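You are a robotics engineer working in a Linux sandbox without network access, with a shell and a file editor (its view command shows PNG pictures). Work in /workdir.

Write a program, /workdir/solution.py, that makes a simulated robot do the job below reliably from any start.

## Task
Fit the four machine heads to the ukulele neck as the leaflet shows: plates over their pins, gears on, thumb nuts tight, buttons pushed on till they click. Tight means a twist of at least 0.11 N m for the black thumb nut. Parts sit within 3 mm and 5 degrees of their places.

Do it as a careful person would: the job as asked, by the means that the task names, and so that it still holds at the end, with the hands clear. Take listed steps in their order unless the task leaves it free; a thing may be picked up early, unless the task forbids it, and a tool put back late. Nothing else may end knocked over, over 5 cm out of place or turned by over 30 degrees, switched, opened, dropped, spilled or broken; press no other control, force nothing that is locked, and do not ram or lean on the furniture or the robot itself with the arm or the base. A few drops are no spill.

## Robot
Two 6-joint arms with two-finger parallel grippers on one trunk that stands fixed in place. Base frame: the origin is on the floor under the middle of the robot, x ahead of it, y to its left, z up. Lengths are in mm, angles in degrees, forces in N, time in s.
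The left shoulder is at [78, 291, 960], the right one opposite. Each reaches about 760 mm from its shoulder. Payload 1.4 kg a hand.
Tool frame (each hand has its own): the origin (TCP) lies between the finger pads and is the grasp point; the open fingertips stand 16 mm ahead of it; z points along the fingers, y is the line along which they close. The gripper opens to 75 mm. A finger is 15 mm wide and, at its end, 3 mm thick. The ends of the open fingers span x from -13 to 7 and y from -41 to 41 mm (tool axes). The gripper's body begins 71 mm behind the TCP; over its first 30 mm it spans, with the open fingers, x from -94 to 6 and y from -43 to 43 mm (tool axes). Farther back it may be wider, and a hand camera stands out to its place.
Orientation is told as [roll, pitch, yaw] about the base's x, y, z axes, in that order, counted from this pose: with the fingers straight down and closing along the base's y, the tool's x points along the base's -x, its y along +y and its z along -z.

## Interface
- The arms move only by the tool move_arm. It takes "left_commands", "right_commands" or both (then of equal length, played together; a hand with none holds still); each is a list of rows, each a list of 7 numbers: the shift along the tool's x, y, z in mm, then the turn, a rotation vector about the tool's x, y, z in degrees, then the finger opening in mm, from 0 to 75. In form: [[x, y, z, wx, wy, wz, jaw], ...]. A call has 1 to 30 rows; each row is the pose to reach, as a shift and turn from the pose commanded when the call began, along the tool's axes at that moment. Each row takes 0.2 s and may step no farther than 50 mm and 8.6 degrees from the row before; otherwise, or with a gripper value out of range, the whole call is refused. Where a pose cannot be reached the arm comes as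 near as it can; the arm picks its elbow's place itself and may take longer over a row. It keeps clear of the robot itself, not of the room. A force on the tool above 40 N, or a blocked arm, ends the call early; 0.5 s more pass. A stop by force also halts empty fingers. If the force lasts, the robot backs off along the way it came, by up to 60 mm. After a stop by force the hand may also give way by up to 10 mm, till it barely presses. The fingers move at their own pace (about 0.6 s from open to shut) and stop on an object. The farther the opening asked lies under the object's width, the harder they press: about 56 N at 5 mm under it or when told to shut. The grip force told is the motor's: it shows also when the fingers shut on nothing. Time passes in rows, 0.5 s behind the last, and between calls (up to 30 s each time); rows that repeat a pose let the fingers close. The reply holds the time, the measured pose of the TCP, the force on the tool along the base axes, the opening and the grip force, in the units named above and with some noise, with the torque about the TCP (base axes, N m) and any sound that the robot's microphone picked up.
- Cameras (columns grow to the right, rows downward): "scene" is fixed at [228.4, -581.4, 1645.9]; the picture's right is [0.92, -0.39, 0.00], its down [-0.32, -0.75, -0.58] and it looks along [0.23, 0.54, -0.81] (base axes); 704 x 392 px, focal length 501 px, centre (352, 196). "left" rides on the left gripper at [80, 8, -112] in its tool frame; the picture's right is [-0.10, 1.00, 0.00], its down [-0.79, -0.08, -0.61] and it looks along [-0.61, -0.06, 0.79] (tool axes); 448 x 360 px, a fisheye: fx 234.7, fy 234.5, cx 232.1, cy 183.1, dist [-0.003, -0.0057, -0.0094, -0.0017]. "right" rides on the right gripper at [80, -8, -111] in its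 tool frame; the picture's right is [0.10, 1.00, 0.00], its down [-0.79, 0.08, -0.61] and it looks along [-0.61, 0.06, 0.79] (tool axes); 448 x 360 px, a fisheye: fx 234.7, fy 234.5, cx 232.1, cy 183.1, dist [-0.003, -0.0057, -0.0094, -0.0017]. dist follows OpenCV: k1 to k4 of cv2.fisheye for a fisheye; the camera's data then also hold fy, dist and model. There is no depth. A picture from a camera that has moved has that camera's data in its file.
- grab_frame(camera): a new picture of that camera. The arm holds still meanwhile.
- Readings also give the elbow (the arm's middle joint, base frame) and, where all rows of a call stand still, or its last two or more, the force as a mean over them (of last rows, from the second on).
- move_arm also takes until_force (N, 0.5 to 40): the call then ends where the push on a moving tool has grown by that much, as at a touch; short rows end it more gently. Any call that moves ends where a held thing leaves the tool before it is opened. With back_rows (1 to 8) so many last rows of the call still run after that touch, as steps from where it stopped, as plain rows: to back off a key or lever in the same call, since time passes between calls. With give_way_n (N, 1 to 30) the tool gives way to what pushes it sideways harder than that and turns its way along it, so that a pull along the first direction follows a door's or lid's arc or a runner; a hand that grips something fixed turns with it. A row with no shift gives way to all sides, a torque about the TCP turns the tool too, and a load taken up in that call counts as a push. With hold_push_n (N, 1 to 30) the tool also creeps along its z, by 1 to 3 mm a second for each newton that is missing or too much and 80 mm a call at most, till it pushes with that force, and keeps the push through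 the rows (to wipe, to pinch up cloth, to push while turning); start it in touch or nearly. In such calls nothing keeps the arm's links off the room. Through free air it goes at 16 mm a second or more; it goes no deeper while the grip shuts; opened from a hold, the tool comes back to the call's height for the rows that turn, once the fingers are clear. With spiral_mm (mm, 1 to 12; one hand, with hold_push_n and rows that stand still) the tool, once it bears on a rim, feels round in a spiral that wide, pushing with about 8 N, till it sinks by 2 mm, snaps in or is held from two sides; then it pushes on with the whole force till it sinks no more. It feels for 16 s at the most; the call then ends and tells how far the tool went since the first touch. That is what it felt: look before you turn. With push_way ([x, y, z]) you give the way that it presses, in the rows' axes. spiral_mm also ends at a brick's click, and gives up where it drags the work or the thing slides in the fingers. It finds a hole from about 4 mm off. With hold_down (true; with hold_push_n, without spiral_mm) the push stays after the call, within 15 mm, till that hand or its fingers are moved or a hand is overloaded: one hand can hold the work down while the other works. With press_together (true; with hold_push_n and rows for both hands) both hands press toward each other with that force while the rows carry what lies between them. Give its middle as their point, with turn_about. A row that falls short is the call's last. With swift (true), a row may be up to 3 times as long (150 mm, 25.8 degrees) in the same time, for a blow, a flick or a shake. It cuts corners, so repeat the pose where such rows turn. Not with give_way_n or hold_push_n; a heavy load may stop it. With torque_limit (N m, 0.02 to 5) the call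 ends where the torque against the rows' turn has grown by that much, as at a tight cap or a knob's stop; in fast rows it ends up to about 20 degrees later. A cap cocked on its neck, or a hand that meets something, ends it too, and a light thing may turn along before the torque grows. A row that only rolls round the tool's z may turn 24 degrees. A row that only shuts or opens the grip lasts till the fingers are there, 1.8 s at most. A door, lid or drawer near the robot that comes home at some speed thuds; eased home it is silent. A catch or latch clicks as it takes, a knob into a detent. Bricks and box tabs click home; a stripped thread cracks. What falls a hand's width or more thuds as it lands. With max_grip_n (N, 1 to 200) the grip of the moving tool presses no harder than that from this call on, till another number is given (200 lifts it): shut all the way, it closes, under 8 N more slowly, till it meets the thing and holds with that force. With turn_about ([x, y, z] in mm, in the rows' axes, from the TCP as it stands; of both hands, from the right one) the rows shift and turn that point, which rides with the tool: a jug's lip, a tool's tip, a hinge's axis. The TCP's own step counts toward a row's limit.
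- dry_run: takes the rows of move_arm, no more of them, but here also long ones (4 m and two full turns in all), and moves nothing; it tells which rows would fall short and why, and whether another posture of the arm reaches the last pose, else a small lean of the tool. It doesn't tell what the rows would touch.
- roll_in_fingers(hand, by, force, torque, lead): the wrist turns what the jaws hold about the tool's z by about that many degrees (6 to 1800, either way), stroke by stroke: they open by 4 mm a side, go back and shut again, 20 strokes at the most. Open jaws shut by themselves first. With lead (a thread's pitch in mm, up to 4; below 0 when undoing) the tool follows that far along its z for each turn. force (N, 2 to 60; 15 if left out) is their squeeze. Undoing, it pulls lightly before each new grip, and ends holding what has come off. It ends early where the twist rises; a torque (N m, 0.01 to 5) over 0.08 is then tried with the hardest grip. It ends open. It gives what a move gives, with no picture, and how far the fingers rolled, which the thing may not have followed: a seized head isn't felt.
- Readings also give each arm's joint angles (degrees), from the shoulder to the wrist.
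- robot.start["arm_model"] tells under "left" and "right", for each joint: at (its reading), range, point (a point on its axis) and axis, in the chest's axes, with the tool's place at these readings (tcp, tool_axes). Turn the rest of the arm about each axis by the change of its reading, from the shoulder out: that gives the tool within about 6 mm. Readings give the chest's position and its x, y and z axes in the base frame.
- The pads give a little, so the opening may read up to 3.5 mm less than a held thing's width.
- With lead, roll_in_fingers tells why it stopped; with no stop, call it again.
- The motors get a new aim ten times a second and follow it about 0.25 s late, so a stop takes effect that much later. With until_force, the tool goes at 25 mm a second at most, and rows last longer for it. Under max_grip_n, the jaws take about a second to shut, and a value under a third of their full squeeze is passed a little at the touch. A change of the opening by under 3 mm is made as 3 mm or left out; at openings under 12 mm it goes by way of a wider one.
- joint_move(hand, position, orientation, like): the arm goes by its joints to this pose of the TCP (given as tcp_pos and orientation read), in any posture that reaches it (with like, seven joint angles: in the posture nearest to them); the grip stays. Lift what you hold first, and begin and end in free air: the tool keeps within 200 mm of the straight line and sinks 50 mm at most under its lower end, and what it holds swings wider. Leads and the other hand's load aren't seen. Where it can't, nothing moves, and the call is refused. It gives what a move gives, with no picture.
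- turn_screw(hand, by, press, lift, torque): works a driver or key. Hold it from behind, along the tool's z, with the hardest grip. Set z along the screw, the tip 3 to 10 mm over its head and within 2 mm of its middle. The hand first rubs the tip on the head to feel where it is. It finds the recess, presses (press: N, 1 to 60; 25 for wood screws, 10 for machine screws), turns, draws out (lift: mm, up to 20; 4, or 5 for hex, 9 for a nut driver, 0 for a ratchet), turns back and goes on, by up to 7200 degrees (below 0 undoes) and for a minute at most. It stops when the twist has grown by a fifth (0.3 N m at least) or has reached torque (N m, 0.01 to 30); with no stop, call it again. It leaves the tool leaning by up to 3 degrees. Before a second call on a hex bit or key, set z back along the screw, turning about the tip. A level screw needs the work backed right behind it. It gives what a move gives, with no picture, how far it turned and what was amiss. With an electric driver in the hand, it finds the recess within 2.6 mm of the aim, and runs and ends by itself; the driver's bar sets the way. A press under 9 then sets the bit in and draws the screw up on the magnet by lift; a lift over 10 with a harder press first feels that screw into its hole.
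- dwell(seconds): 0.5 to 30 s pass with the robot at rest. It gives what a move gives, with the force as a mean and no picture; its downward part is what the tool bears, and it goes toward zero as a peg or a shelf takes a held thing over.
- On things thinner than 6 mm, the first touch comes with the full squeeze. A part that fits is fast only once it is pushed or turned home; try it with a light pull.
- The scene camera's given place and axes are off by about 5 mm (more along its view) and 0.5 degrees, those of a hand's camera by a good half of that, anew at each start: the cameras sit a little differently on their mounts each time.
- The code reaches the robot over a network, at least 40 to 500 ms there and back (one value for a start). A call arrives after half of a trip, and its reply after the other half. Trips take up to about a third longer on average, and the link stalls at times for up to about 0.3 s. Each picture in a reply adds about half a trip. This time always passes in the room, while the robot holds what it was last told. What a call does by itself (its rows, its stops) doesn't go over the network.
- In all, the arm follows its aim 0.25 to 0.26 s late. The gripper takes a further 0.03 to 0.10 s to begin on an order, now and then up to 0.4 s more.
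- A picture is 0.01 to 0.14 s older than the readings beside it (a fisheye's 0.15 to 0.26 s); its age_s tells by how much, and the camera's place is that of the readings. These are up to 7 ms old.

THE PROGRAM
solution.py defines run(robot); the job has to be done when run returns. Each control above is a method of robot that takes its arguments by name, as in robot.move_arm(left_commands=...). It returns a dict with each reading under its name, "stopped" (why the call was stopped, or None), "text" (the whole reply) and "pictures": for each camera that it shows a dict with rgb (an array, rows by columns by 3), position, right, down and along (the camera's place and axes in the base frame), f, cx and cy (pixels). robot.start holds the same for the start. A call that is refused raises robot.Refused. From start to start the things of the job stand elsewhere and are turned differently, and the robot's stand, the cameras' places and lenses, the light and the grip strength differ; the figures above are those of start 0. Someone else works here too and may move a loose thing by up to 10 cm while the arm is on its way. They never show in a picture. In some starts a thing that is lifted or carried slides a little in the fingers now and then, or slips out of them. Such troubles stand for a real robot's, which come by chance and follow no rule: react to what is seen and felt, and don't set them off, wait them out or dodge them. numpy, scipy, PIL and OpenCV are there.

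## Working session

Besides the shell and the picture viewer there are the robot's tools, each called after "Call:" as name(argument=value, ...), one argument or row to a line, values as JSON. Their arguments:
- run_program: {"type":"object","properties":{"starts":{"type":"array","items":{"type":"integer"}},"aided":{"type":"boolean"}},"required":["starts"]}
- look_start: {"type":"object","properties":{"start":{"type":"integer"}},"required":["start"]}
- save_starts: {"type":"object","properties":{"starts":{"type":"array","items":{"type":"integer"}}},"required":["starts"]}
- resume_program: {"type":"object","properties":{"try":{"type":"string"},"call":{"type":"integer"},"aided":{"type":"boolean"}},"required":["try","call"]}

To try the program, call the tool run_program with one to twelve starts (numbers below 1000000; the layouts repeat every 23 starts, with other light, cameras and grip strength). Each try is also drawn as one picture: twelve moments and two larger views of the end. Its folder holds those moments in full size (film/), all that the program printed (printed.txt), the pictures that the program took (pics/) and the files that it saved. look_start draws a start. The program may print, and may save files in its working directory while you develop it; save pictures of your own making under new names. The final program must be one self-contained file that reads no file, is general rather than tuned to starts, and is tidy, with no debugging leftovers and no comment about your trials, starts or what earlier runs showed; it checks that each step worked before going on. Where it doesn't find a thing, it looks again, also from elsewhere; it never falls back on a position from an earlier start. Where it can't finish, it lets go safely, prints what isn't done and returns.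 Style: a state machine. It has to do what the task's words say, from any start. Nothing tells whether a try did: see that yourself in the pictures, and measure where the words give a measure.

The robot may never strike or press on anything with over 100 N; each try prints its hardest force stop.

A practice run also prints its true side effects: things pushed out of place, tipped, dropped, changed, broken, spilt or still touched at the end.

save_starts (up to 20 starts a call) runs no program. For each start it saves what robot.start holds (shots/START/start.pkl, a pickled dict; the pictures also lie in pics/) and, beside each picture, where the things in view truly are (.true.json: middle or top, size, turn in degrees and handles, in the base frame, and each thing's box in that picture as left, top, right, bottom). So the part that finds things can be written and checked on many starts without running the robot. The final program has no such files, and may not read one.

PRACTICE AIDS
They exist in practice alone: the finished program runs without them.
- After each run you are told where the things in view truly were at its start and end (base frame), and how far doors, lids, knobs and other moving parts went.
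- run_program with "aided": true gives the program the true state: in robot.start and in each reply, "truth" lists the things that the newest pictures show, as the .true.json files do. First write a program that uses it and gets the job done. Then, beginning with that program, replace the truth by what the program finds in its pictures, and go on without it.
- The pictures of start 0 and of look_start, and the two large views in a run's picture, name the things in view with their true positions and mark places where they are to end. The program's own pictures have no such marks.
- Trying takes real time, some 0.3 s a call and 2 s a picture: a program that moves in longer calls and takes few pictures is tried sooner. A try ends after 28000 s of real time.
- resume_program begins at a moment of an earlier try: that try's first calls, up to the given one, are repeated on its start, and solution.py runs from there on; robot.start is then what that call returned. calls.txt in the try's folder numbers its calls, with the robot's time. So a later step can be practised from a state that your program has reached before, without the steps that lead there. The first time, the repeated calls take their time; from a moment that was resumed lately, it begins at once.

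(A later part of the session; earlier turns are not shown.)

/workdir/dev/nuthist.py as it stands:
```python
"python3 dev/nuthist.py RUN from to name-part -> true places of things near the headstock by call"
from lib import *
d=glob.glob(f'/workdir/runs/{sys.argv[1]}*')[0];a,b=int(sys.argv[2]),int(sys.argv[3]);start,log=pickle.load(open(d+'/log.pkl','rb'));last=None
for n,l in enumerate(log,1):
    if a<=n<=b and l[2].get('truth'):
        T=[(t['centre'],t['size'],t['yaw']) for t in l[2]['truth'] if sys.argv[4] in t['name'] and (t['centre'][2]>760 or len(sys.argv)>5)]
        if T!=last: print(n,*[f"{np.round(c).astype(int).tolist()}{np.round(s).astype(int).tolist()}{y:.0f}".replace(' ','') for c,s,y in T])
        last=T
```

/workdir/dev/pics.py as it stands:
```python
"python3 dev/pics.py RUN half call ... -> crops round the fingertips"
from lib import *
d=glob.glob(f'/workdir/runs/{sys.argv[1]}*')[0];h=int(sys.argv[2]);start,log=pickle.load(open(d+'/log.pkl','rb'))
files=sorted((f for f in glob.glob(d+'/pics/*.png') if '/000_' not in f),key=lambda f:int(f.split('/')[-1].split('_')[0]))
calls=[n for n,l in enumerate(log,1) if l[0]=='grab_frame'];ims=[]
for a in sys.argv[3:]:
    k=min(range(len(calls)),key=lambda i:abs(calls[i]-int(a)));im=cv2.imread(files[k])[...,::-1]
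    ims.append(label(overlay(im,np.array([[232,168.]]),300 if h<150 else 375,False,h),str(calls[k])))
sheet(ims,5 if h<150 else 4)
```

View /workdir/runs/034_start32/film.png

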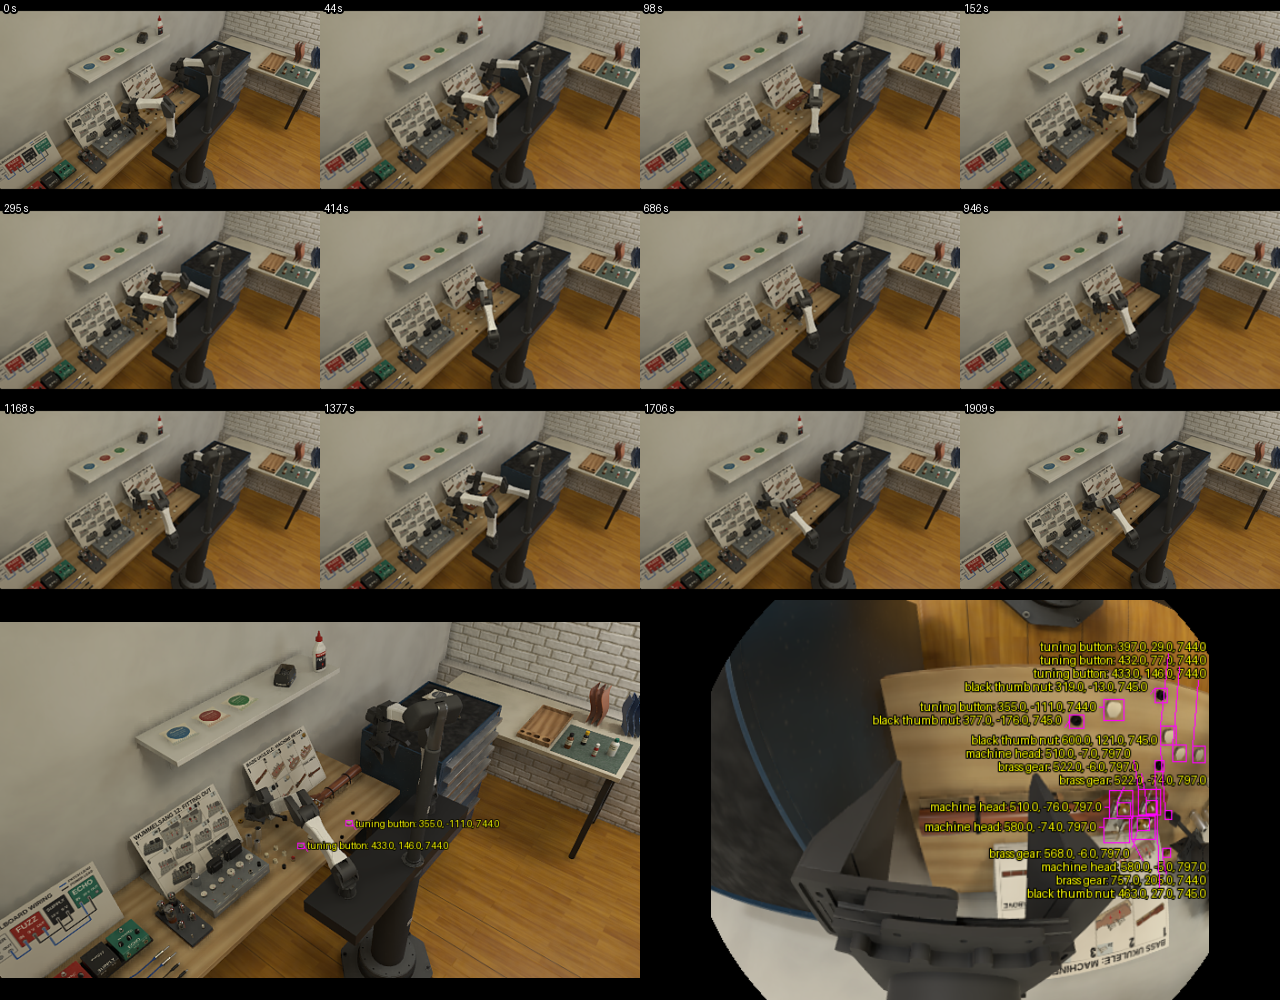

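```bash
cd /workdir && python3 dev/pics.py 034_start32 120 347 355 357 380 382 448 450 425 432 469 && python3 dev/nuthist.py 034_start32 270 540 gear 1 | cut -c1-200; awk -F'[][ ]' '$2>=270 && $2<=316' runs/034_start32/notes.txt | grep -v "STATE\|see neck\|see gear" | cut -c1-160
```

```text
270 [522,-6,797][24,23,8]-104
275 [577,68,744][24,23,8]-173 [522,-6,797][24,23,8]-104 [525,70,744][24,23,8]-139
277 [577,68,744][24,23,8]-173 [522,-6,797][24,23,8]-104 [525,70,744][24,23,8]-139 [752,199,744][24,23,8]-163
283 [577,68,744][24,23,8]-173 [522,-6,797][24,23,8]-104 [525,70,744][24,23,8]-139
288 [579,67,744][24,23,8]179 [522,-6,797][24,23,8]-104 [525,70,744][24,23,8]-139
289 [577,67,772][24,23,8]179 [522,-6,797][24,23,8]-104 [525,70,744][24,23,8]-139
291 [522,-78,829][24,23,8]177 [522,-6,797][24,23,8]-104 [525,70,744][24,23,8]-139
292 [522,-78,829][24,23,8]177 [522,-6,797][24,23,8]-104
293 [522,-77,815][24,23,8]177 [522,-6,797][24,23,8]-104
295 [524,-79,813][24,23,8]177 [522,-6,797][24,23,8]-104
296 [522,-78,815][24,23,8]177 [522,-6,797][24,23,8]-104
298 [525,-81,813][24,23,8]177 [522,-6,797][24,23,8]-104
299 [523,-78,815][24,23,8]177 [522,-6,797][24,23,8]-104
301 [525,-82,813][24,23,8]177 [522,-6,797][24,23,8]-104
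302 [523,-79,816][24,23,8]177 [522,-6,797][24,23,8]-104
304 [525,-79,813][24,23,8]177 [522,-6,797][24,23,8]-104
305 [522,-76,813][24,23,8]177 [522,-6,797][24,23,8]-104
307 [523,-80,813][24,23,8]177 [522,-6,797][24,23,8]-104
308 [522,-78,814][24,23,8]177 [522,-6,797][24,23,8]-104
310 [526,-82,813][24,23,8]177 [522,-6,797][24,23,8]-104
311 [521,-78,814][24,23,8]177 [522,-6,797][24,23,8]-104
313 [523,-80,813][24,23,8]176 [522,-6,797][24,23,8]-104
314 [522,-78,814][24,23,8]177 [522,-6,797][24,23,8]-104
316 [520,-78,818][24,23,8]177 [522,-6,797][24,23,8]-104
317 [519,-77,830][24,23,8]177 [522,-6,797][24,23,8]-104
318 [428,-134,770][24,23,8]164 [522,-6,797][24,23,8]-104
320 [428,-134,744][24,23,8]164 [522,-6,797][24,23,8]-104
325 [428,-134,744][24,23,8]164 [522,-6,797][24,23,8]-104 [525,70,744][24,23,8]-139 [752,199,744][24,23,8]-163
330 [427,-135,744][24,23,8]164 [522,-6,797][24,23,8]-104 [525,70,744][24,23,8]-139 [752,199,744][24,23,8]-163
331 [423,-137,775][24,23,8]164 [522,-6,797][24,23,8]-104 [525,70,744][24,23,8]-139 [752,199,744][24,23,8]-163
333 [523,-75,826][24,23,8]-93 [522,-6,797][24,23,8]-104 [525,70,744][24,23,8]-139 [752,199,744][24,23,8]-163
334 [521,-76,824][24,23,8]-93 [522,-6,797][24,23,8]-104 [525,70,744][24,23,8]-139 [752,199,744][24,23,8]-163
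335 [521,-76,824][24,23,8]-93 [522,-6,797][24,23,8]-104
336 [522,-75,818][24,23,8]-93 [522,-6,797][24,23,8]-104
338 [522,-74,809][24,23,8]-93 [522,-6,797][24,23,8]-104
339 [522,-74,802][24,23,8]-93 [522,-6,797][24,23,8]-104
340 [522,-74,797][24,23,8]-93 [522,-6,797][24,23,8]-104
347 [522,-74,797][24,23,8]-93 [522,-6,797][24,23,8]-104 [525,70,744][24,23,8]-139
349 [522,-74,797][24,23,8]-93 [522,-6,797][24,23,8]-104 [525,70,744][24,23,8]-139 [752,199,744][24,23,8]-163
355 [522,-74,797][24,23,8]-93 [522,-6,797][24,23,8]-104 [525,70,744][24,23,8]-139
360 [522,-74,797][24,23,8]-93 [522,-6,797][24,23,8]-104 [529,67,744][24,23,8]-142
364 [522,-74,797][24,23,8]-93 [522,-6,797][24,23,8]-104 [529,67,744][24,23,8]-142 [752,199,744][24,23,8]-163
371 [522,-74,797][24,23,8]-93 [522,-6,797][24,23,8]-104 [529,67,744][24,23,8]-142
373 [522,-74,797][24,23,8]-93 [522,-6,797][24,23,8]-104 [529,67,744][24,23,8]-142 [752,199,744][24,23,8]-163
380 [522,-74,797][24,23,8]-93 [522,-6,797][24,23,8]-104 [529,67,744][24,23,8]-142
385 [522,-74,797][24,23,8]-93 [522,-6,797][24,23,8]-104 [532,67,744][24,23,8]-145
389 [522,-74,797][24,23,8]-93 [522,-6,797][24,23,8]-104 [532,67,744][24,23,8]-145 [752,199,744][24,23,8]-163
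395 [522,-74,797][24,23,8]-93 [522,-6,797][24,23,8]-104 [532,67,744][24,23,8]-145
397 [522,-74,797][24,23,8]-93 [522,-6,797][24,23,8]-104 [532,67,744][24,23,8]-145 [752,199,744][24,23,8]-163
421 [522,-74,797][24,23,8]-93 [532,67,744][24,23,8]-145 [752,199,744][24,23,8]-163
425 [522,-74,797][24,23,8]-93 [752,199,744][24,23,8]-163
428 [522,-74,797][24,23,8]-93 [751,200,744][24,23,8]-163
429 [522,-74,797][24,23,8]-93 [752,203,744][24,23,8]-172
440 [522,-74,797][24,23,8]-93 [522,-6,797][24,23,8]-104 [532,67,744][24,23,8]-145 [752,203,744][24,23,8]-172
448 [522,-74,797][24,23,8]-93 [522,-6,797][24,23,8]-104 [532,67,744][24,23,8]-145
453 [522,-74,797][24,23,8]-93 [522,-6,797][24,23,8]-104 [535,67,744][24,23,8]-145
454 [522,-74,797][24,23,8]-93 [522,-6,797][24,23,8]-104 [533,76,772][24,23,8]-145
456 [522,-74,797][24,23,8]-93 [522,-6,797][24,23,8]-104 [568,-4,829][24,23,8]-117
458 [522,-74,797][24,23,8]-93 [522,-6,797][24,23,8]-104 [567,-6,817][24,23,8]-117
460 [522,-74,797][24,23,8]-93 [522,-6,797][24,23,8]-104 [567,-7,808][24,23,8]-117
461 [522,-74,797][24,23,8]-93 [522,-6,797][24,23,8]-104 [568,-6,803][24,23,8]-117
462 [522,-74,797][24,23,8]-93 [522,-6,797][24,23,8]-104 [568,-6,797][24,23,8]-117
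463 [522,-74,797][24,23,8]-93 [522,-6,797][24,23,8]-104 [568,-6,797][24,23,8]-118
469 [522,-74,797][24,23,8]-93 [752,203,744][24,23,8]-172
473 [522,-74,797][24,23,8]-93 [753,204,744][24,23,8]-173
481 [522,-74,797][24,23,8]-93 [522,-6,797][24,23,8]-104 [568,-6,797][24,23,8]-118 [753,204,744][24,23,8]-173
488 [522,-74,797][24,23,8]-93 [753,204,744][24,23,8]-173
492 [522,-74,797][24,23,8]-93 [754,204,744][24,23,8]-173
500 [522,-74,797][24,23,8]-93 [522,-6,797][24,23,8]-104 [568,-6,797][24,23,8]-118 [754,204,744][24,23,8]-173
503 [522,-74,797][24,23,8]-93 [754,204,744][24,23,8]-173
505 [522,-74,797][24,23,8]-93 [522,-6,797][24,23,8]-104 [568,-6,797][24,23,8]-118 [754,204,744][24,23,8]-173
507 [522,-74,797][24,23,8]-93 [754,204,744][24,23,8]-173
511 [522,-74,797][24,23,8]-93 [755,204,744][24,23,8]-173
519 [522,-74,797][24,23,8]-93 [522,-6,797][24,23,8]-104 [568,-6,797][24,23,8]-118 [755,204,744][24,23,8]-173
526 [522,-74,797][24,23,8]-93 [755,204,744][24,23,8]-173
530 [522,-74,797][24,23,8]-93 [757,205,744][24,23,8]-173
[270 t=921] AFTER gear [-0.28  0.24  0.1  -0.15 -0.17 -0.  ]
[270 t=921] PLAN gear 1 [519.94  57.07 742.71] left 285.0 35.0 True 14.12 6.19 [512.85 -86.51 790.55] 0 0
[275 t=940] confirm gear 0.38 0.27 [-0.74  2.3   0.    0.    0.    0.  ] True
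[281 t=957] FOUND ('gear', 0.77, 571.0, 55.0) ('gear', 0.59, 518.0, 57.0)
[281 t=957] PLAN gear 1 [570.8   54.67 742.7 ] left 285.0 40.0 True 18.86 9.76 [512.87 -86.53 790.53] 0 0
[283 t=968] confirm gear 0.75 0.53 [-0.18  0.56  0.    0.    0.   -0.  ] True
[286 t=979] touch -0.65
[287 t=983] pick off [-1.74  0.56 -1.15 -0.11  0.03 -0.04]
[288 t=985] gap 22.1 49.2
[292 t=993] line up [-0.39  0.1  12.55 -0.02  0.01  0.1 ]
[294 t=998] line up [-0.93 -0.08 -1.39 -0.09  0.27  0.24]
[295 t=1002] lower 11 0 [ 1.7   0.8  16.77  0.27 -0.52  0.04] [-0.7  0.2  1.1]
[296 t=1006] lower 19 0 [ 0.01 -0.27 18.74 -0.04  0.08  0.08] [-0.4  1.5 -0.5]
[298 t=1010] lower 11 0 [ 4.39  1.17 17.02  0.56 -1.06 -0.23] [ 1.4 -0.2  2.1]
[299 t=1014] lower 19 0 [-0.1  -0.04 19.04 -0.03  0.14  0.22] [-0.4 -0.1 -0.1]
[301 t=1018] lower 11 0 [ 4.76  1.74 16.69  0.46 -0.74 -0.24] [ 0.3 -1.5  0.4]
[302 t=1022] lower 19 0 [ 0.59  0.42 19.51 -0.07  0.06 -0.01] [0.5 0.1 0.7]
[304 t=1026] lower 11 0 [ 1.49  2.27 16.77  0.35 -0.85 -0.16] [-0.5  1.   1.2]
[305 t=1030] lower 19 0 [-1.73 -0.28 17.06 -0.11  0.35  0.04] [ 0.3  1.8 -0.4]
[307 t=1034] lower 11 0 [ 1.69 -0.2  16.53  0.44 -0.64 -0.04] [-1.2  0.9  0.3]
[308 t=1037] lower 19 0 [ 0.12 -1.16 17.61 -0.02  0.06 -0.03] [-0.9  1.9 -1. ]
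[310 t=1042] lower 11 0 [ 4.58  2.32 16.75  0.31 -0.62 -0.17] [-1.2  0.8 -0.5]
[311 t=1045] lower 19 0 [-0.21 -0.79 17.56 -0.14  0.17  0.03] [ 0.5  0.1 -0.4]
[313 t=1050] lower 11 0 [ 1.29  0.74 16.71  0.32 -0.71 -0.3 ] [-0.7  0.5 -0.3]
[314 t=1053] lower 19 0 [-0.25 -0.66 18.08 -0.14  0.19 -0.1 ] [-0.2 -0.7 -0.3]
[315 t=1053] TROUBLE the brass gear misses its post
```

View /workdir/out/m.png

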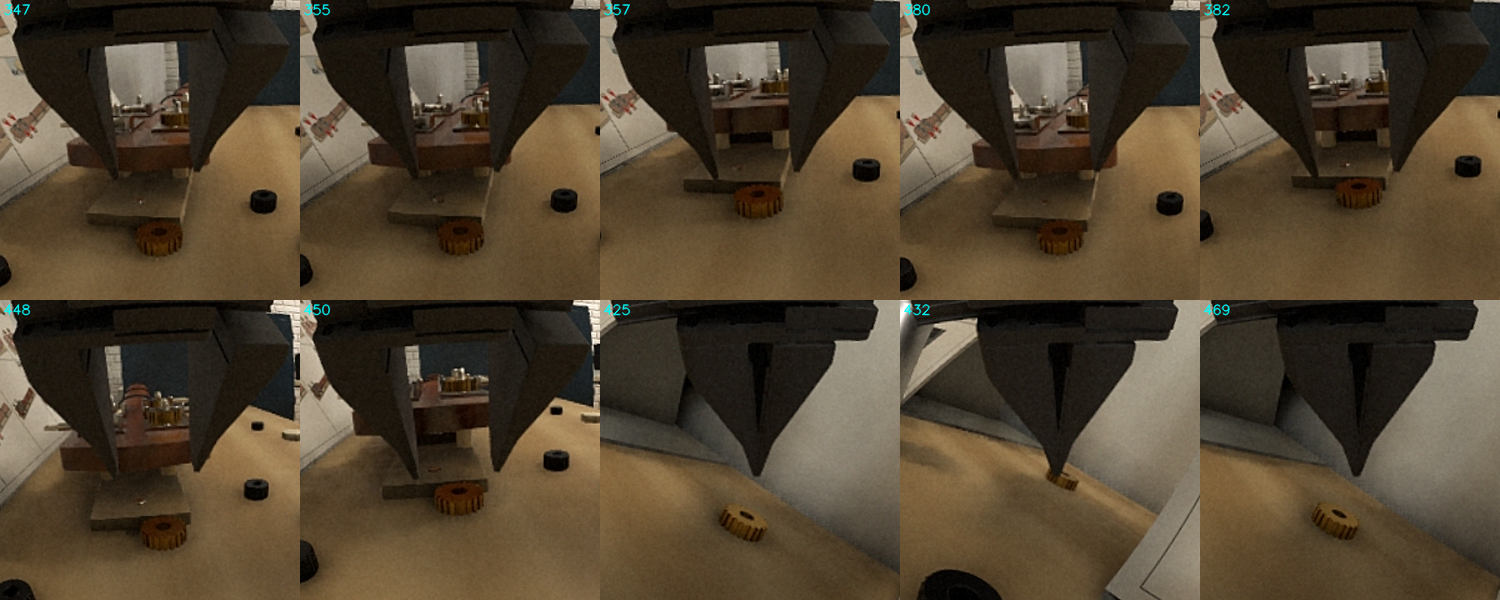

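```bash
cd /workdir && wc -l dev/src/*.py && cat dev/src/65_room.py
```

```text
    18 dev/src/00_head.py
    91 dev/src/10_geometry.py
   165 dev/src/20_shapes.py
    69 dev/src/30_kinematics.py
   174 dev/src/40_estimate.py
   232 dev/src/50_vision.py
   142 dev/src/60_arm.py
   147 dev/src/65_room.py
   242 dev/src/70_shop.py
   137 dev/src/73_parts.py
   154 dev/src/75_survey.py
   208 dev/src/80_grasp.py
   218 dev/src/82_slide.py
   252 dev/src/85_skills.py
    91 dev/src/86_stock.py
   167 dev/src/87_nut.py
   112 dev/src/88_button.py
   353 dev/src/90_machine.py
  2972 total


# ----------------------------------------------------------------------------------- the room

def box_distance(points, low, high):
    over = np.maximum(np.subtract(low, points), points - high)
    return np.linalg.norm(np.maximum(over, 0), axis=-1) + np.minimum(over.max(-1), 0)


def hand_balls(gap):
    """Balls (x, y, z, radius) that cover the hand; the first eight are the fingers' ends."""
    ends = [(5.5, 1.5, 15, 1.5), (-3, 1.5, 15, 1.5), (4, 3, 0, 3), (-16, 2.5, 0, 3)]
    roots = [(1, 6, -20, 6), (-35, 5, -20, 6), (-3, 10, -42, 10), (-32, 9, -42, 10), (-62, 8, -42, 10),
             (-5, 12, -62, 12), (-45, 12, -62, 12), (-83, 12, -62, 12)]
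    ridges = [(4.5, 5.5, -10, 2), (4.5, 9.5, -21, 2), (4.5, 13.5, -31, 2), (4.5, 17, -41, 2), (-47, 5, -28, 3), (-72, 7, -44, 4)]
    fingers = [(x, way * (gap / 2 + y), z, r) for x, y, z, r in ends + roots + ridges for way in (-1, 1)]
    body = [(x, y, -86, 17) for x in (-10, -44, -78) for y in (-30, 30)]
    return np.array(fingers + body + [(-44, 0, -125, 34), (-44, 0, -170, 40), (30, 0, -140, 12), (86, 0, -119, 24)], float)


class Heights:
    """How high things stand on the bench, carved out of the views that show it bare.

    Shiny things mirror the bench in their flanks, so up to some height a top alone counts too."""

    CELL, CORNER, CELLS = 3.0, np.array([0.0, -750.0]), (310, 500)
    LEVELS = np.array([4, 12, 22, 33, 44, 54, 64, 74, 95, 130, 180, 240.0])
    SHINY = 75

    def __init__(self, shop):
        self.floor = shop.bench.pose[2, 3]
        self.cells = self.CORNER + self.CELL * grid(*map(np.arange, self.CELLS))
        standing = np.ones(len(self.cells), bool)
        beyond_platform = box_distance(self.cells, PLATFORM.corners.min(0)[:2], PLATFORM.corners.max(0)[:2]) > 45
        self.layers, self.known = [], self.under(shop.loose(KINDS, 0.6))
        for level in self.LEVELS:
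            points = np.c_[self.cells, np.full(len(self.cells), self.floor + level)]
            seen, clear, bare = sum(self.votes(view, points[standing], shop) for view in shop.survey)
            if not self.layers:
                self.bare = ((bare >= 1) & (bare >= 0.7 * seen)).reshape(self.CELLS)
                _, patches, sizes, _ = cv2.connectedComponentsWithStats(
                    cv2.morphologyEx(self.bare.astype(np.uint8), cv2.MORPH_CLOSE, np.ones((15, 15), np.uint8)))
                self.top = (patches > 0) & (sizes[patches, cv2.CC_STAT_AREA] > 2000)
            standing[standing] = (seen > 0) & (clear < 0.25 * seen)
            layer = standing & beyond_platform
            if 20 < level < self.SHINY:
                over = self.top.ravel() & beyond_platform
                layer[over] |= self.floating(shop, points[over])
            self.layers.append(cv2.morphologyEx(layer.reshape(self.CELLS).astype(np.uint8), cv2.MORPH_OPEN, np.ones((3, 3), np.uint8)))
        self.leave_out([])

    def under(self, parts):
        near = [np.linalg.norm(self.cells - part.middle[:2], axis=1) < part.shape.radius + 7 for part in parts]
        return np.any(near + [np.zeros(len(self.cells), bool)], axis=0).reshape(self.CELLS)

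    def behind(self, view, points):
        """Where the rays through the points meet the bench."""
        eye = view.camera[:3, 3]
        return eye + (points - eye) * (eye[2] - self.floor) / np.maximum(eye[2] - points[:, 2:], 1)

    def votes(self, view, points, shop):
        """A view's votes, with the known parts counted as bare bench."""
        votes = view.votes(points, shop)
        return np.maximum(votes, votes[0] * self.at(self.known, self.behind(view, points)))

    def floating(self, shop, points):
        """Which points hide the bench from several views and lie in front of it in hardly any."""
        seen = clear = hiding = 0
        for view in shop.survey:
            votes = self.votes(view, points, shop)
            seen, clear = seen + votes[0], clear + votes[1]
            hiding = hiding + (votes[0] > votes[1]) * self.at(self.top, self.behind(view, points))
        return (hiding >= 2) & (seen >= 3) & (clear < 0.2 * seen)

    def leave_out(self, parts):
        """Parts are kept track of one by one, so their places count as bare here."""
        near = self.under(parts)
        self.bare |= near
        for layer in self.layers[:4]:
            layer[near] = 0
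        self.distances = np.dstack([self.spread(1 - layer) for layer in self.layers])

    def spread(self, free):
        return np.minimum(cv2.distanceTransform(free.astype(np.uint8), cv2.DIST_L2, 5) * self.CELL, 300)

    def at(self, table, points):
        index = np.clip(np.round((points[..., :2] - self.CORNER) / self.CELL), 0, np.subtract(self.CELLS, 1)).astype(int)
        return table[index[..., 0], index[..., 1]]

    def distance(self, points):
        tops = self.floor + np.append(self.LEVELS[1:], 300)
        return np.hypot(self.at(self.distances, points), np.maximum(points[..., 2:] - tops, 0)).min(-1)


def unscreened(shop, eye, points, beyond=1.0, margin=2):
    """Which rays from the eye to the points, drawn out that many times, miss the platform, the neck and the leaflet."""
    free = np.ones(len(points), bool)
    for shape, pose, doubt in ((PLATFORM, np.eye(4), 12), (NECK, shop.neck.pose, 0), (LEAFLET, shop.leaflet.pose, 4)):
        into = inverse(pose)
        for solid in shape.body[:2]:
            free[free] = solid.entry(carry(into, eye), carry(into, points[free]), margin + doubt) > beyond
    return free


class View:
    """A picture with the readings that belong to it."""

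    def __init__(self, picture, arm):
        self.picture, self.model, self.q = picture, arm.model, arm.model.q
        self.fingers = finger_shape(round(arm.gap, 1))

    def cameras(self, x):
        return self.model.camera_poses(x, self.q)

    @property
    def camera(self):
        return self.cameras(self.model.belief.mean)

    def open_pixels(self):
        """Where the picture shows the room and not the hand."""
        pixels = grid(*map(np.arange, self.picture.size // 4)) * 4 + 1.5
        into = inverse(self.model.pose_at(self.q)) @ self.camera
        hidden = self.fingers.hides(into[:3, 3], carry(into, 400 * self.picture.rays(pixels)), 2.5)
        mask = (self.picture.shows(pixels) & ~hidden).reshape(self.picture.size // 4).T
        return cv2.resize(mask.astype(np.float32), self.picture.size.tolist(), interpolation=cv2.INTER_NEAREST)

    def colours(self, points):
        """The colours that the picture has at points of the room, and which of them it shows."""
        pixels = self.picture.project(carry(inverse(self.camera), points))
        return sample(self.picture.colour, pixels), sample(self.open_pixels, pixels) > 0.5

    def detail(self):
        """The picture's small dark and light marks."""
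        bright = self.picture.colour[..., 2]
        marks = np.clip(cv2.GaussianBlur(bright, (0, 0), 1.2) - cv2.GaussianBlur(bright, (0, 0), 6), -0.2, 0.2)
        return marks * cv2.erode(self.open_pixels, np.ones((13, 13), np.uint8))

    def votes(self, points, shop):
        """For each point: seen; seen in front of the bench or the floor; seen in front of the bench."""
        colour, shown = self.colours(points)
        shown &= np.linalg.norm(points - self.camera[:3, 3], axis=1) < 650
        shown[shown] = unscreened(shop, self.camera[:3, 3], points[shown], 3)
        bare = likeness("bench", colour) > 0.5
        floor = (colour[:, 0] > 0.1) & (colour[:, 1] > 0.15)
        return np.array([shown, shown & (bare | floor), shown & bare], int)
```

```bash
cd /workdir && cat dev/src/70_shop.py
```

```text
class Shop:
    """What is known about the bench and both arms, with the means to look and to move safely."""

    def __init__(self, robot):
        self.robot, self.belief = robot, Filter()
        self.arms = [Arm(robot, self.belief, side) for side in SIDES]
        self.bench_colours = {side: [np.array([0.2, 0.44, 4.8])] for side in SIDES}
        self.bench = self.neck = self.leaflet = self.heights = None
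        self.parts, self.landmarks, self.survey, self.fitted = [], [], [], set()
        self.random = np.random.default_rng(0)

    def other(self, arm):
        return self.arms[1 - self.arms.index(arm)]

    def nearest_first(self, place):
        return sorted(self.arms, key=lambda arm: np.linalg.norm(arm.linkage.foot - place))

    def loose(self, kinds, trust=0.4):
        return [part for part in self.parts if part.kind in kinds and part.parent is self.bench and part.trust > trust]

    def part_at(self, place, kind):
        distances = {part: np.linalg.norm(part.middle - place) for part in self.parts if part.parent is self.bench or part.kind == kind}
        return min((part for part in distances if distances[part] < 20), key=distances.get, default=None)

    def on_headstock(self, points):
        local = carry(inverse(self.neck.pose), points)
        return (self.beside_neck(points) < 0) & (local[..., 1] > -100) & (local[..., 2] > -15)

    def on_bench(self, part):
        return part.parent is self.bench and not self.on_headstock(part.middle)

    # ---- looking

    def look(self, arm):
        """Take a picture and set the hand's pose right by the neck and the gears on it, if they show."""
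        data = self.robot.grab_frame(camera=arm.side)["pictures"][arm.side]
        colours = self.bench_colours[arm.side]
        leeway = np.array([0.025, 0.045, 0.35]) if len(colours) > 6 else np.inf
        picture = Picture(data, np.median(colours[-1:] if len(colours) < 3 else colours[1:16], axis=0), leeway)
        colours.append(picture.bench_colour)
        view = View(picture, arm)
        view.anchored = self.neck is not None and self.measure(view, self.neck, 0.45, 40)
        near = [part for part in self.landmarks if np.linalg.norm(part.middle - view.camera[:3, 3]) < 220]
        view.anchored |= sum(self.measure(view, part, 0.65, 25) for part in near) > 1
        return view

    def tracker(self, view, shape, thing=None):
        into = inverse(view.camera)
        screens = [(view.fingers, into @ view.model.pose_at(view.q)), (PLATFORM, into)]
        screens += [(other.shape, into @ other.pose) for other in [self.neck, self.leaflet] + self.parts
                    if other is not None and other is not thing]
        return Tracker(view.picture, shape, screens)

    def measure(self, view, thing, support=0.5, count=12, slack=None):
        """Correct the estimates by a thing's outline. False if the picture doesn't bear it out.

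        The slack tells how far the thing may have shifted since it was last seen."""
        shapes = {self.bench: LYING_SHAPES, self.neck: SEATED_SHAPES}.get(thing.parent, LIFTED_SHAPES)
        shape = thing.shape if thing.is_tipped else shapes.get(thing.kind, thing.shape)
        return self.take_in(self.tracker(view, shape, thing), thing, support, count, slack,
                            lambda x: inverse(view.cameras(x)) @ thing.poses(x))

    def shows(self, view, thing):
        """Whether enough of a thing's outline should be in a view."""
        return len(self.tracker(view, thing.shape, thing).outline(inverse(view.camera) @ thing.pose)[0]) >= 25

    def measure_fingers(self, view):
        return self.take_in(Tracker(view.picture, view.fingers, []), None, 0.6, 40, None,
                            lambda x: inverse(view.cameras(x)) @ view.model.true_poses(x, view.q))

    def take_in(self, tracker, thing, support, count, slack, function):
        expected, slope = self.belief.linearise(function)
        cov = slope @ self.belief.cov @ slope.T
        sighting, shifted = tracker.find(expected, cov), False
        if slack is not None:
            wide = cov + np.diag(np.square(slack))
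            other = tracker.find(expected, wide)
            shifted = (other.support > sighting.support + np.interp(other.support, (0.5, 0.7), (0.4, 0.15))
                       or other.support > 0.8 and other.snugness > sighting.snugness + 0.12)
            if shifted:
                sighting, cov = other, wide
        off = twist_of(inverse(expected) @ sighting.pose)
        surprise = np.sqrt(off @ np.linalg.solve(cov + 1e-3 * np.eye(6), off))
        good = sighting.support >= support and sighting.count >= count and surprise < 7
        trace("sight", (thing.kind if thing else "fingers") + "*" * bool(shifted), tracker, sighting, off, cov, surprise, good)  # dev
        if good:
            if shifted:
                self.belief.loosen(thing, slack)
            self.belief.update(function, sighting.pose, sighting.information, sighting.pull)
        return good

    def note_touch(self, thing, point, base, level):
        """A point of a hand or of what it holds rests at a level of the bench's or the neck's frame."""
        def place(x):
            return frame(carry(inverse(base.poses(x)) @ thing.poses(x), point))

        seen = place(self.belief.mean)
        trace("touch", seen[2, 3] - level)  # dev
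        seen[2, 3] = level
        self.belief.update(place, seen, np.diag([0, 0, 1 / 0.4 ** 2, 0, 0, 0]), np.zeros(6))

    # ---- keeping clear

    def distances(self, points):
        """From points to the nearest obstacle but the arms, the bench's top, the neck and the loose parts."""
        found = [box_distance(points, PLATFORM.corners.min(0), PLATFORM.corners.max(0)) - 8]
        if self.leaflet is not None:
            local = carry(inverse(self.leaflet.pose @ spin(1, 30)), points)
            found.append(box_distance(local, (0, -210, -100), (150, 210, 297)))
        if self.heights is not None:
            found.append(self.heights.distance(points))
        return np.min(found, axis=0)

    def beside_neck(self, points):
        """How far points lie beside the neck and its cradle, seen from above."""
        local = carry(inverse(self.neck.pose), points)[..., :2]
        head = (local @ HEADSTOCK_SIDES[:, :2].T + HEADSTOCK_SIDES[:, 2]).max(-1)
        return np.minimum(head, box_distance(local, (-30, -400), (30, 90)))

    def from_neck(self, points, coming=()):
        """From points to the bench, the neck and its posts, and to the shafts and buttons that it has or that are coming."""
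        local, beside = carry(inverse(self.neck.pose), points), self.beside_neck(points)
        over, posts = local[..., 2] - 4 * (local[..., 1] < -100), np.array((36, 45, 21) if self.fitted or coming else (27, 38, 18))
        found = [np.hypot(np.maximum(beside, 0), np.maximum(over, 0)) + np.minimum(np.maximum(beside, over), 0),
                 box_distance(local, -posts, posts), local[..., 2] + NECK_HEIGHT]
        for seat in range(len(SEATS)):
            on_shaft = carry(inverse(SEATS[seat]), local) - (0, SHAFT_Y, SHAFT_Z)
            for kind, corners in (("plate", [(SHAFT_END, -6, -6), (0, 6, 6)]), ("button", [(-57, -14, -5), (-30, 14, 5)])):
                if kind in coming or (kind, seat) in self.fitted:
                    found.append(box_distance(on_shaft, *corners))
        return np.min(found, axis=0)

    def from_parts(self, points, skipped):
        """From points to the loose parts."""
        room = np.inf
        for part in self.parts:
            if part not in skipped and part.parent is self.bench:
                local = carry(inverse(part.pose), points)
                room = np.minimum(room, box_distance(local, part.shape.corners.min(0), part.shape.corners.max(0)))
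        return room

    def is_roofed(self, part, poses, coming):
        """For each pose of a part on the bench, whether the headstock, a shaft or a button is over it."""
        points = carry(poses, part.shape.dots)
        points[..., 2] = self.neck.pose[2, 3] + SHAFT_Z
        return (self.beside_neck(points).min(-1) < -4) | (self.from_neck(points, coming).min(-1) < 2)

    def overlap(self, shape, pose):
        """How deep a shape at a pose would reach into the headstock or into what is fitted to it."""
        points = carry(pose, shape.dots)
        depths = [NECK.solids[0].depth(carry(inverse(raised(self.neck.pose, 1)), points))]
        for part in self.parts:
            if part.parent is self.neck:
                depths += [solid.depth(carry(inverse(part.pose), points)) for solid in part.shape.body]
                depths += [solid.depth(carry(inverse(pose) @ part.pose, part.shape.dots)) for solid in shape.body]
        return np.concatenate(depths).max()

    def crowding(self, hands, gap, skip):
        """For each pose of a hand, whether the ends of its fingers meet something that stands on the headstock."""
        ends, met = carry(hands, grid((6.7, 1, -4), (-gap / 2 - 2, gap / 2 + 2), [15])), False
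        for thing in [self.neck] + [part for part in self.parts if part.parent is self.neck and part is not skip]:
            local = carry(inverse(thing.pose), ends)
            for solid in thing.shape.solids:
                if solid.corners[:, 2].max() > 5:
                    met = met | (solid.depth(local) > -0.5).any(-1)
        return met

    def clearance(self, arm, q, gap, skip=None, working=False, coming=()):
        """The least room round the hand in each posture. At work, the fingers' ends may touch down."""
        balls = hand_balls(gap)
        if arm.held is not None and not working:
            load = carry(arm.held.seen_from(arm.model), arm.held.shape.dots)
            balls = np.vstack([balls, np.pad(load, ((0, 0), (0, 1)))])
        points = carry(arm.model.pose_at(q), balls[:, :3])
        room = self.distances(points)
        if not working:
            other = self.other(arm)
            elbow, wrist, tool = other.linkage.links(other.model.q)
            for ball in (*np.linspace(elbow[:3, 3], wrist[:3, 3], 4), *carry(tool, [(-44, 0, -150), (-44, 0, -50), (60, 0, -115)])):
                room = np.minimum(room, np.linalg.norm(points - ball, axis=-1) - 85)
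        shoulder = carry(frame(arm.linkage.foot) @ spin(2, q[..., 0]), (arm.linkage.offset, 0, 0))
        elbow, wrist = (link[..., :3, 3] for link in arm.linkage.links(q)[:2])
        for share, radius in ((-0.1, 75), (0.25, 55), (0.5, 50)):
            room = np.minimum(room, np.linalg.norm(points - (shoulder + share * (elbow - shoulder))[..., None, :], axis=-1) - radius)
        if self.neck is not None:
            below = self.from_neck(points, coming)
            if working:
                ends = points[..., :8, :]
                below[..., :8] = np.where(ends[..., 2] > self.neck.pose[2, 3] - 5, 99, self.beside_neck(ends))
            room = np.minimum(room, below)
        room = np.minimum(room, self.from_parts(points, [skip]))
        forearm = self.distances(np.stack([wrist, (3 * wrist + elbow) / 4], -2)) - 42
        return np.minimum((room - balls[:, 3]).min(-1), forearm.min(-1))

    def travel(self, arm, goal, jaw=None, settle=True):
        """Go to a true pose of the hand, rising and drawing in as far as the way needs."""
        if self.clearance(arm, arm.model.q, arm.gap) < 2:
            arm.lift(25)
        start, end = arm.aimed_joints, arm.model.joints_for(arm.within_reach(goal))
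        gap = max(arm.gap, jaw or 0)
        need = min(22.0, self.clearance(arm, np.array([start, end]), gap).min() - 1.5)
        routes = []
        for rise, draw in itertools.product((0, 30, 60, 100, 150, 220), (0, 40, 100)):
            top = min(arm.pose[2, 3], goal[2, 3]) + rise
            vias = [self.drawn_in(arm, q, top, draw) for q in (start, end)]
            stops = [start, *vias, end]
            route = np.concatenate([np.linspace(a, b, count) for a, b, count in zip(stops, stops[1:], (9, 24, 9))])
            if arm.linkage.spare(route).min() > min(3, arm.linkage.spare(np.array([start, end])).min() - 0.1):
                room = self.clearance(arm, route, gap)
                short = max(need - room.min(), 0) + max(22 - room[13:-13].min(), 0) * ramp(np.abs(end - start).max(), 5, 12)
                routes.append((30 * short + rise + draw, stops[1:]))
                if short == 0 and draw == 0:
                    break
        if not routes:
            raise Trouble("no way leads there")
        arm.move(min(routes, key=lambda route: route[0])[1], jaw, settle)

    @staticmethod
    def drawn_in(arm, q, top, draw):
        pose = arm.linkage.pose(q)
        pose[:2, 3] -= draw * unit(pose[:2, 3] - arm.linkage.foot[:2])
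        pose[2, 3] += max(top - arm.model.pose_at(q)[2, 3], 0)
        return arm.linkage.joints(pose)

    def park(self, arm):
        swing = 12 * np.sign(arm.linkage.foot[1])
        goal = lookout(arm, swing, 240, 50, 0)
        if np.linalg.norm(arm.pose[:3, 3] - goal[:3, 3]) > 30:
            self.travel(arm, goal, settle=False)


def hand_pose(place, heading, tilt, point=TIP):
    """The hand with a point of it at a place, the fingers leaning toward a heading and closing level."""
    return frame(place) @ spin(2, heading) @ spin(1, 180 - np.asarray(tilt, float)) @ frame(-np.asarray(point))


def lookout(arm, swing, out, up, tilt, turn=0):
    """A pose told from the arm's own shoulder."""
    place = carry(frame(arm.linkage.foot) @ spin(2, swing) @ frame(np.stack(np.broadcast_arrays(out, 0, up), -1)), (0, 0, 0))
    return hand_pose(place, np.add(swing, turn), tilt, (0, 0, 0))
```

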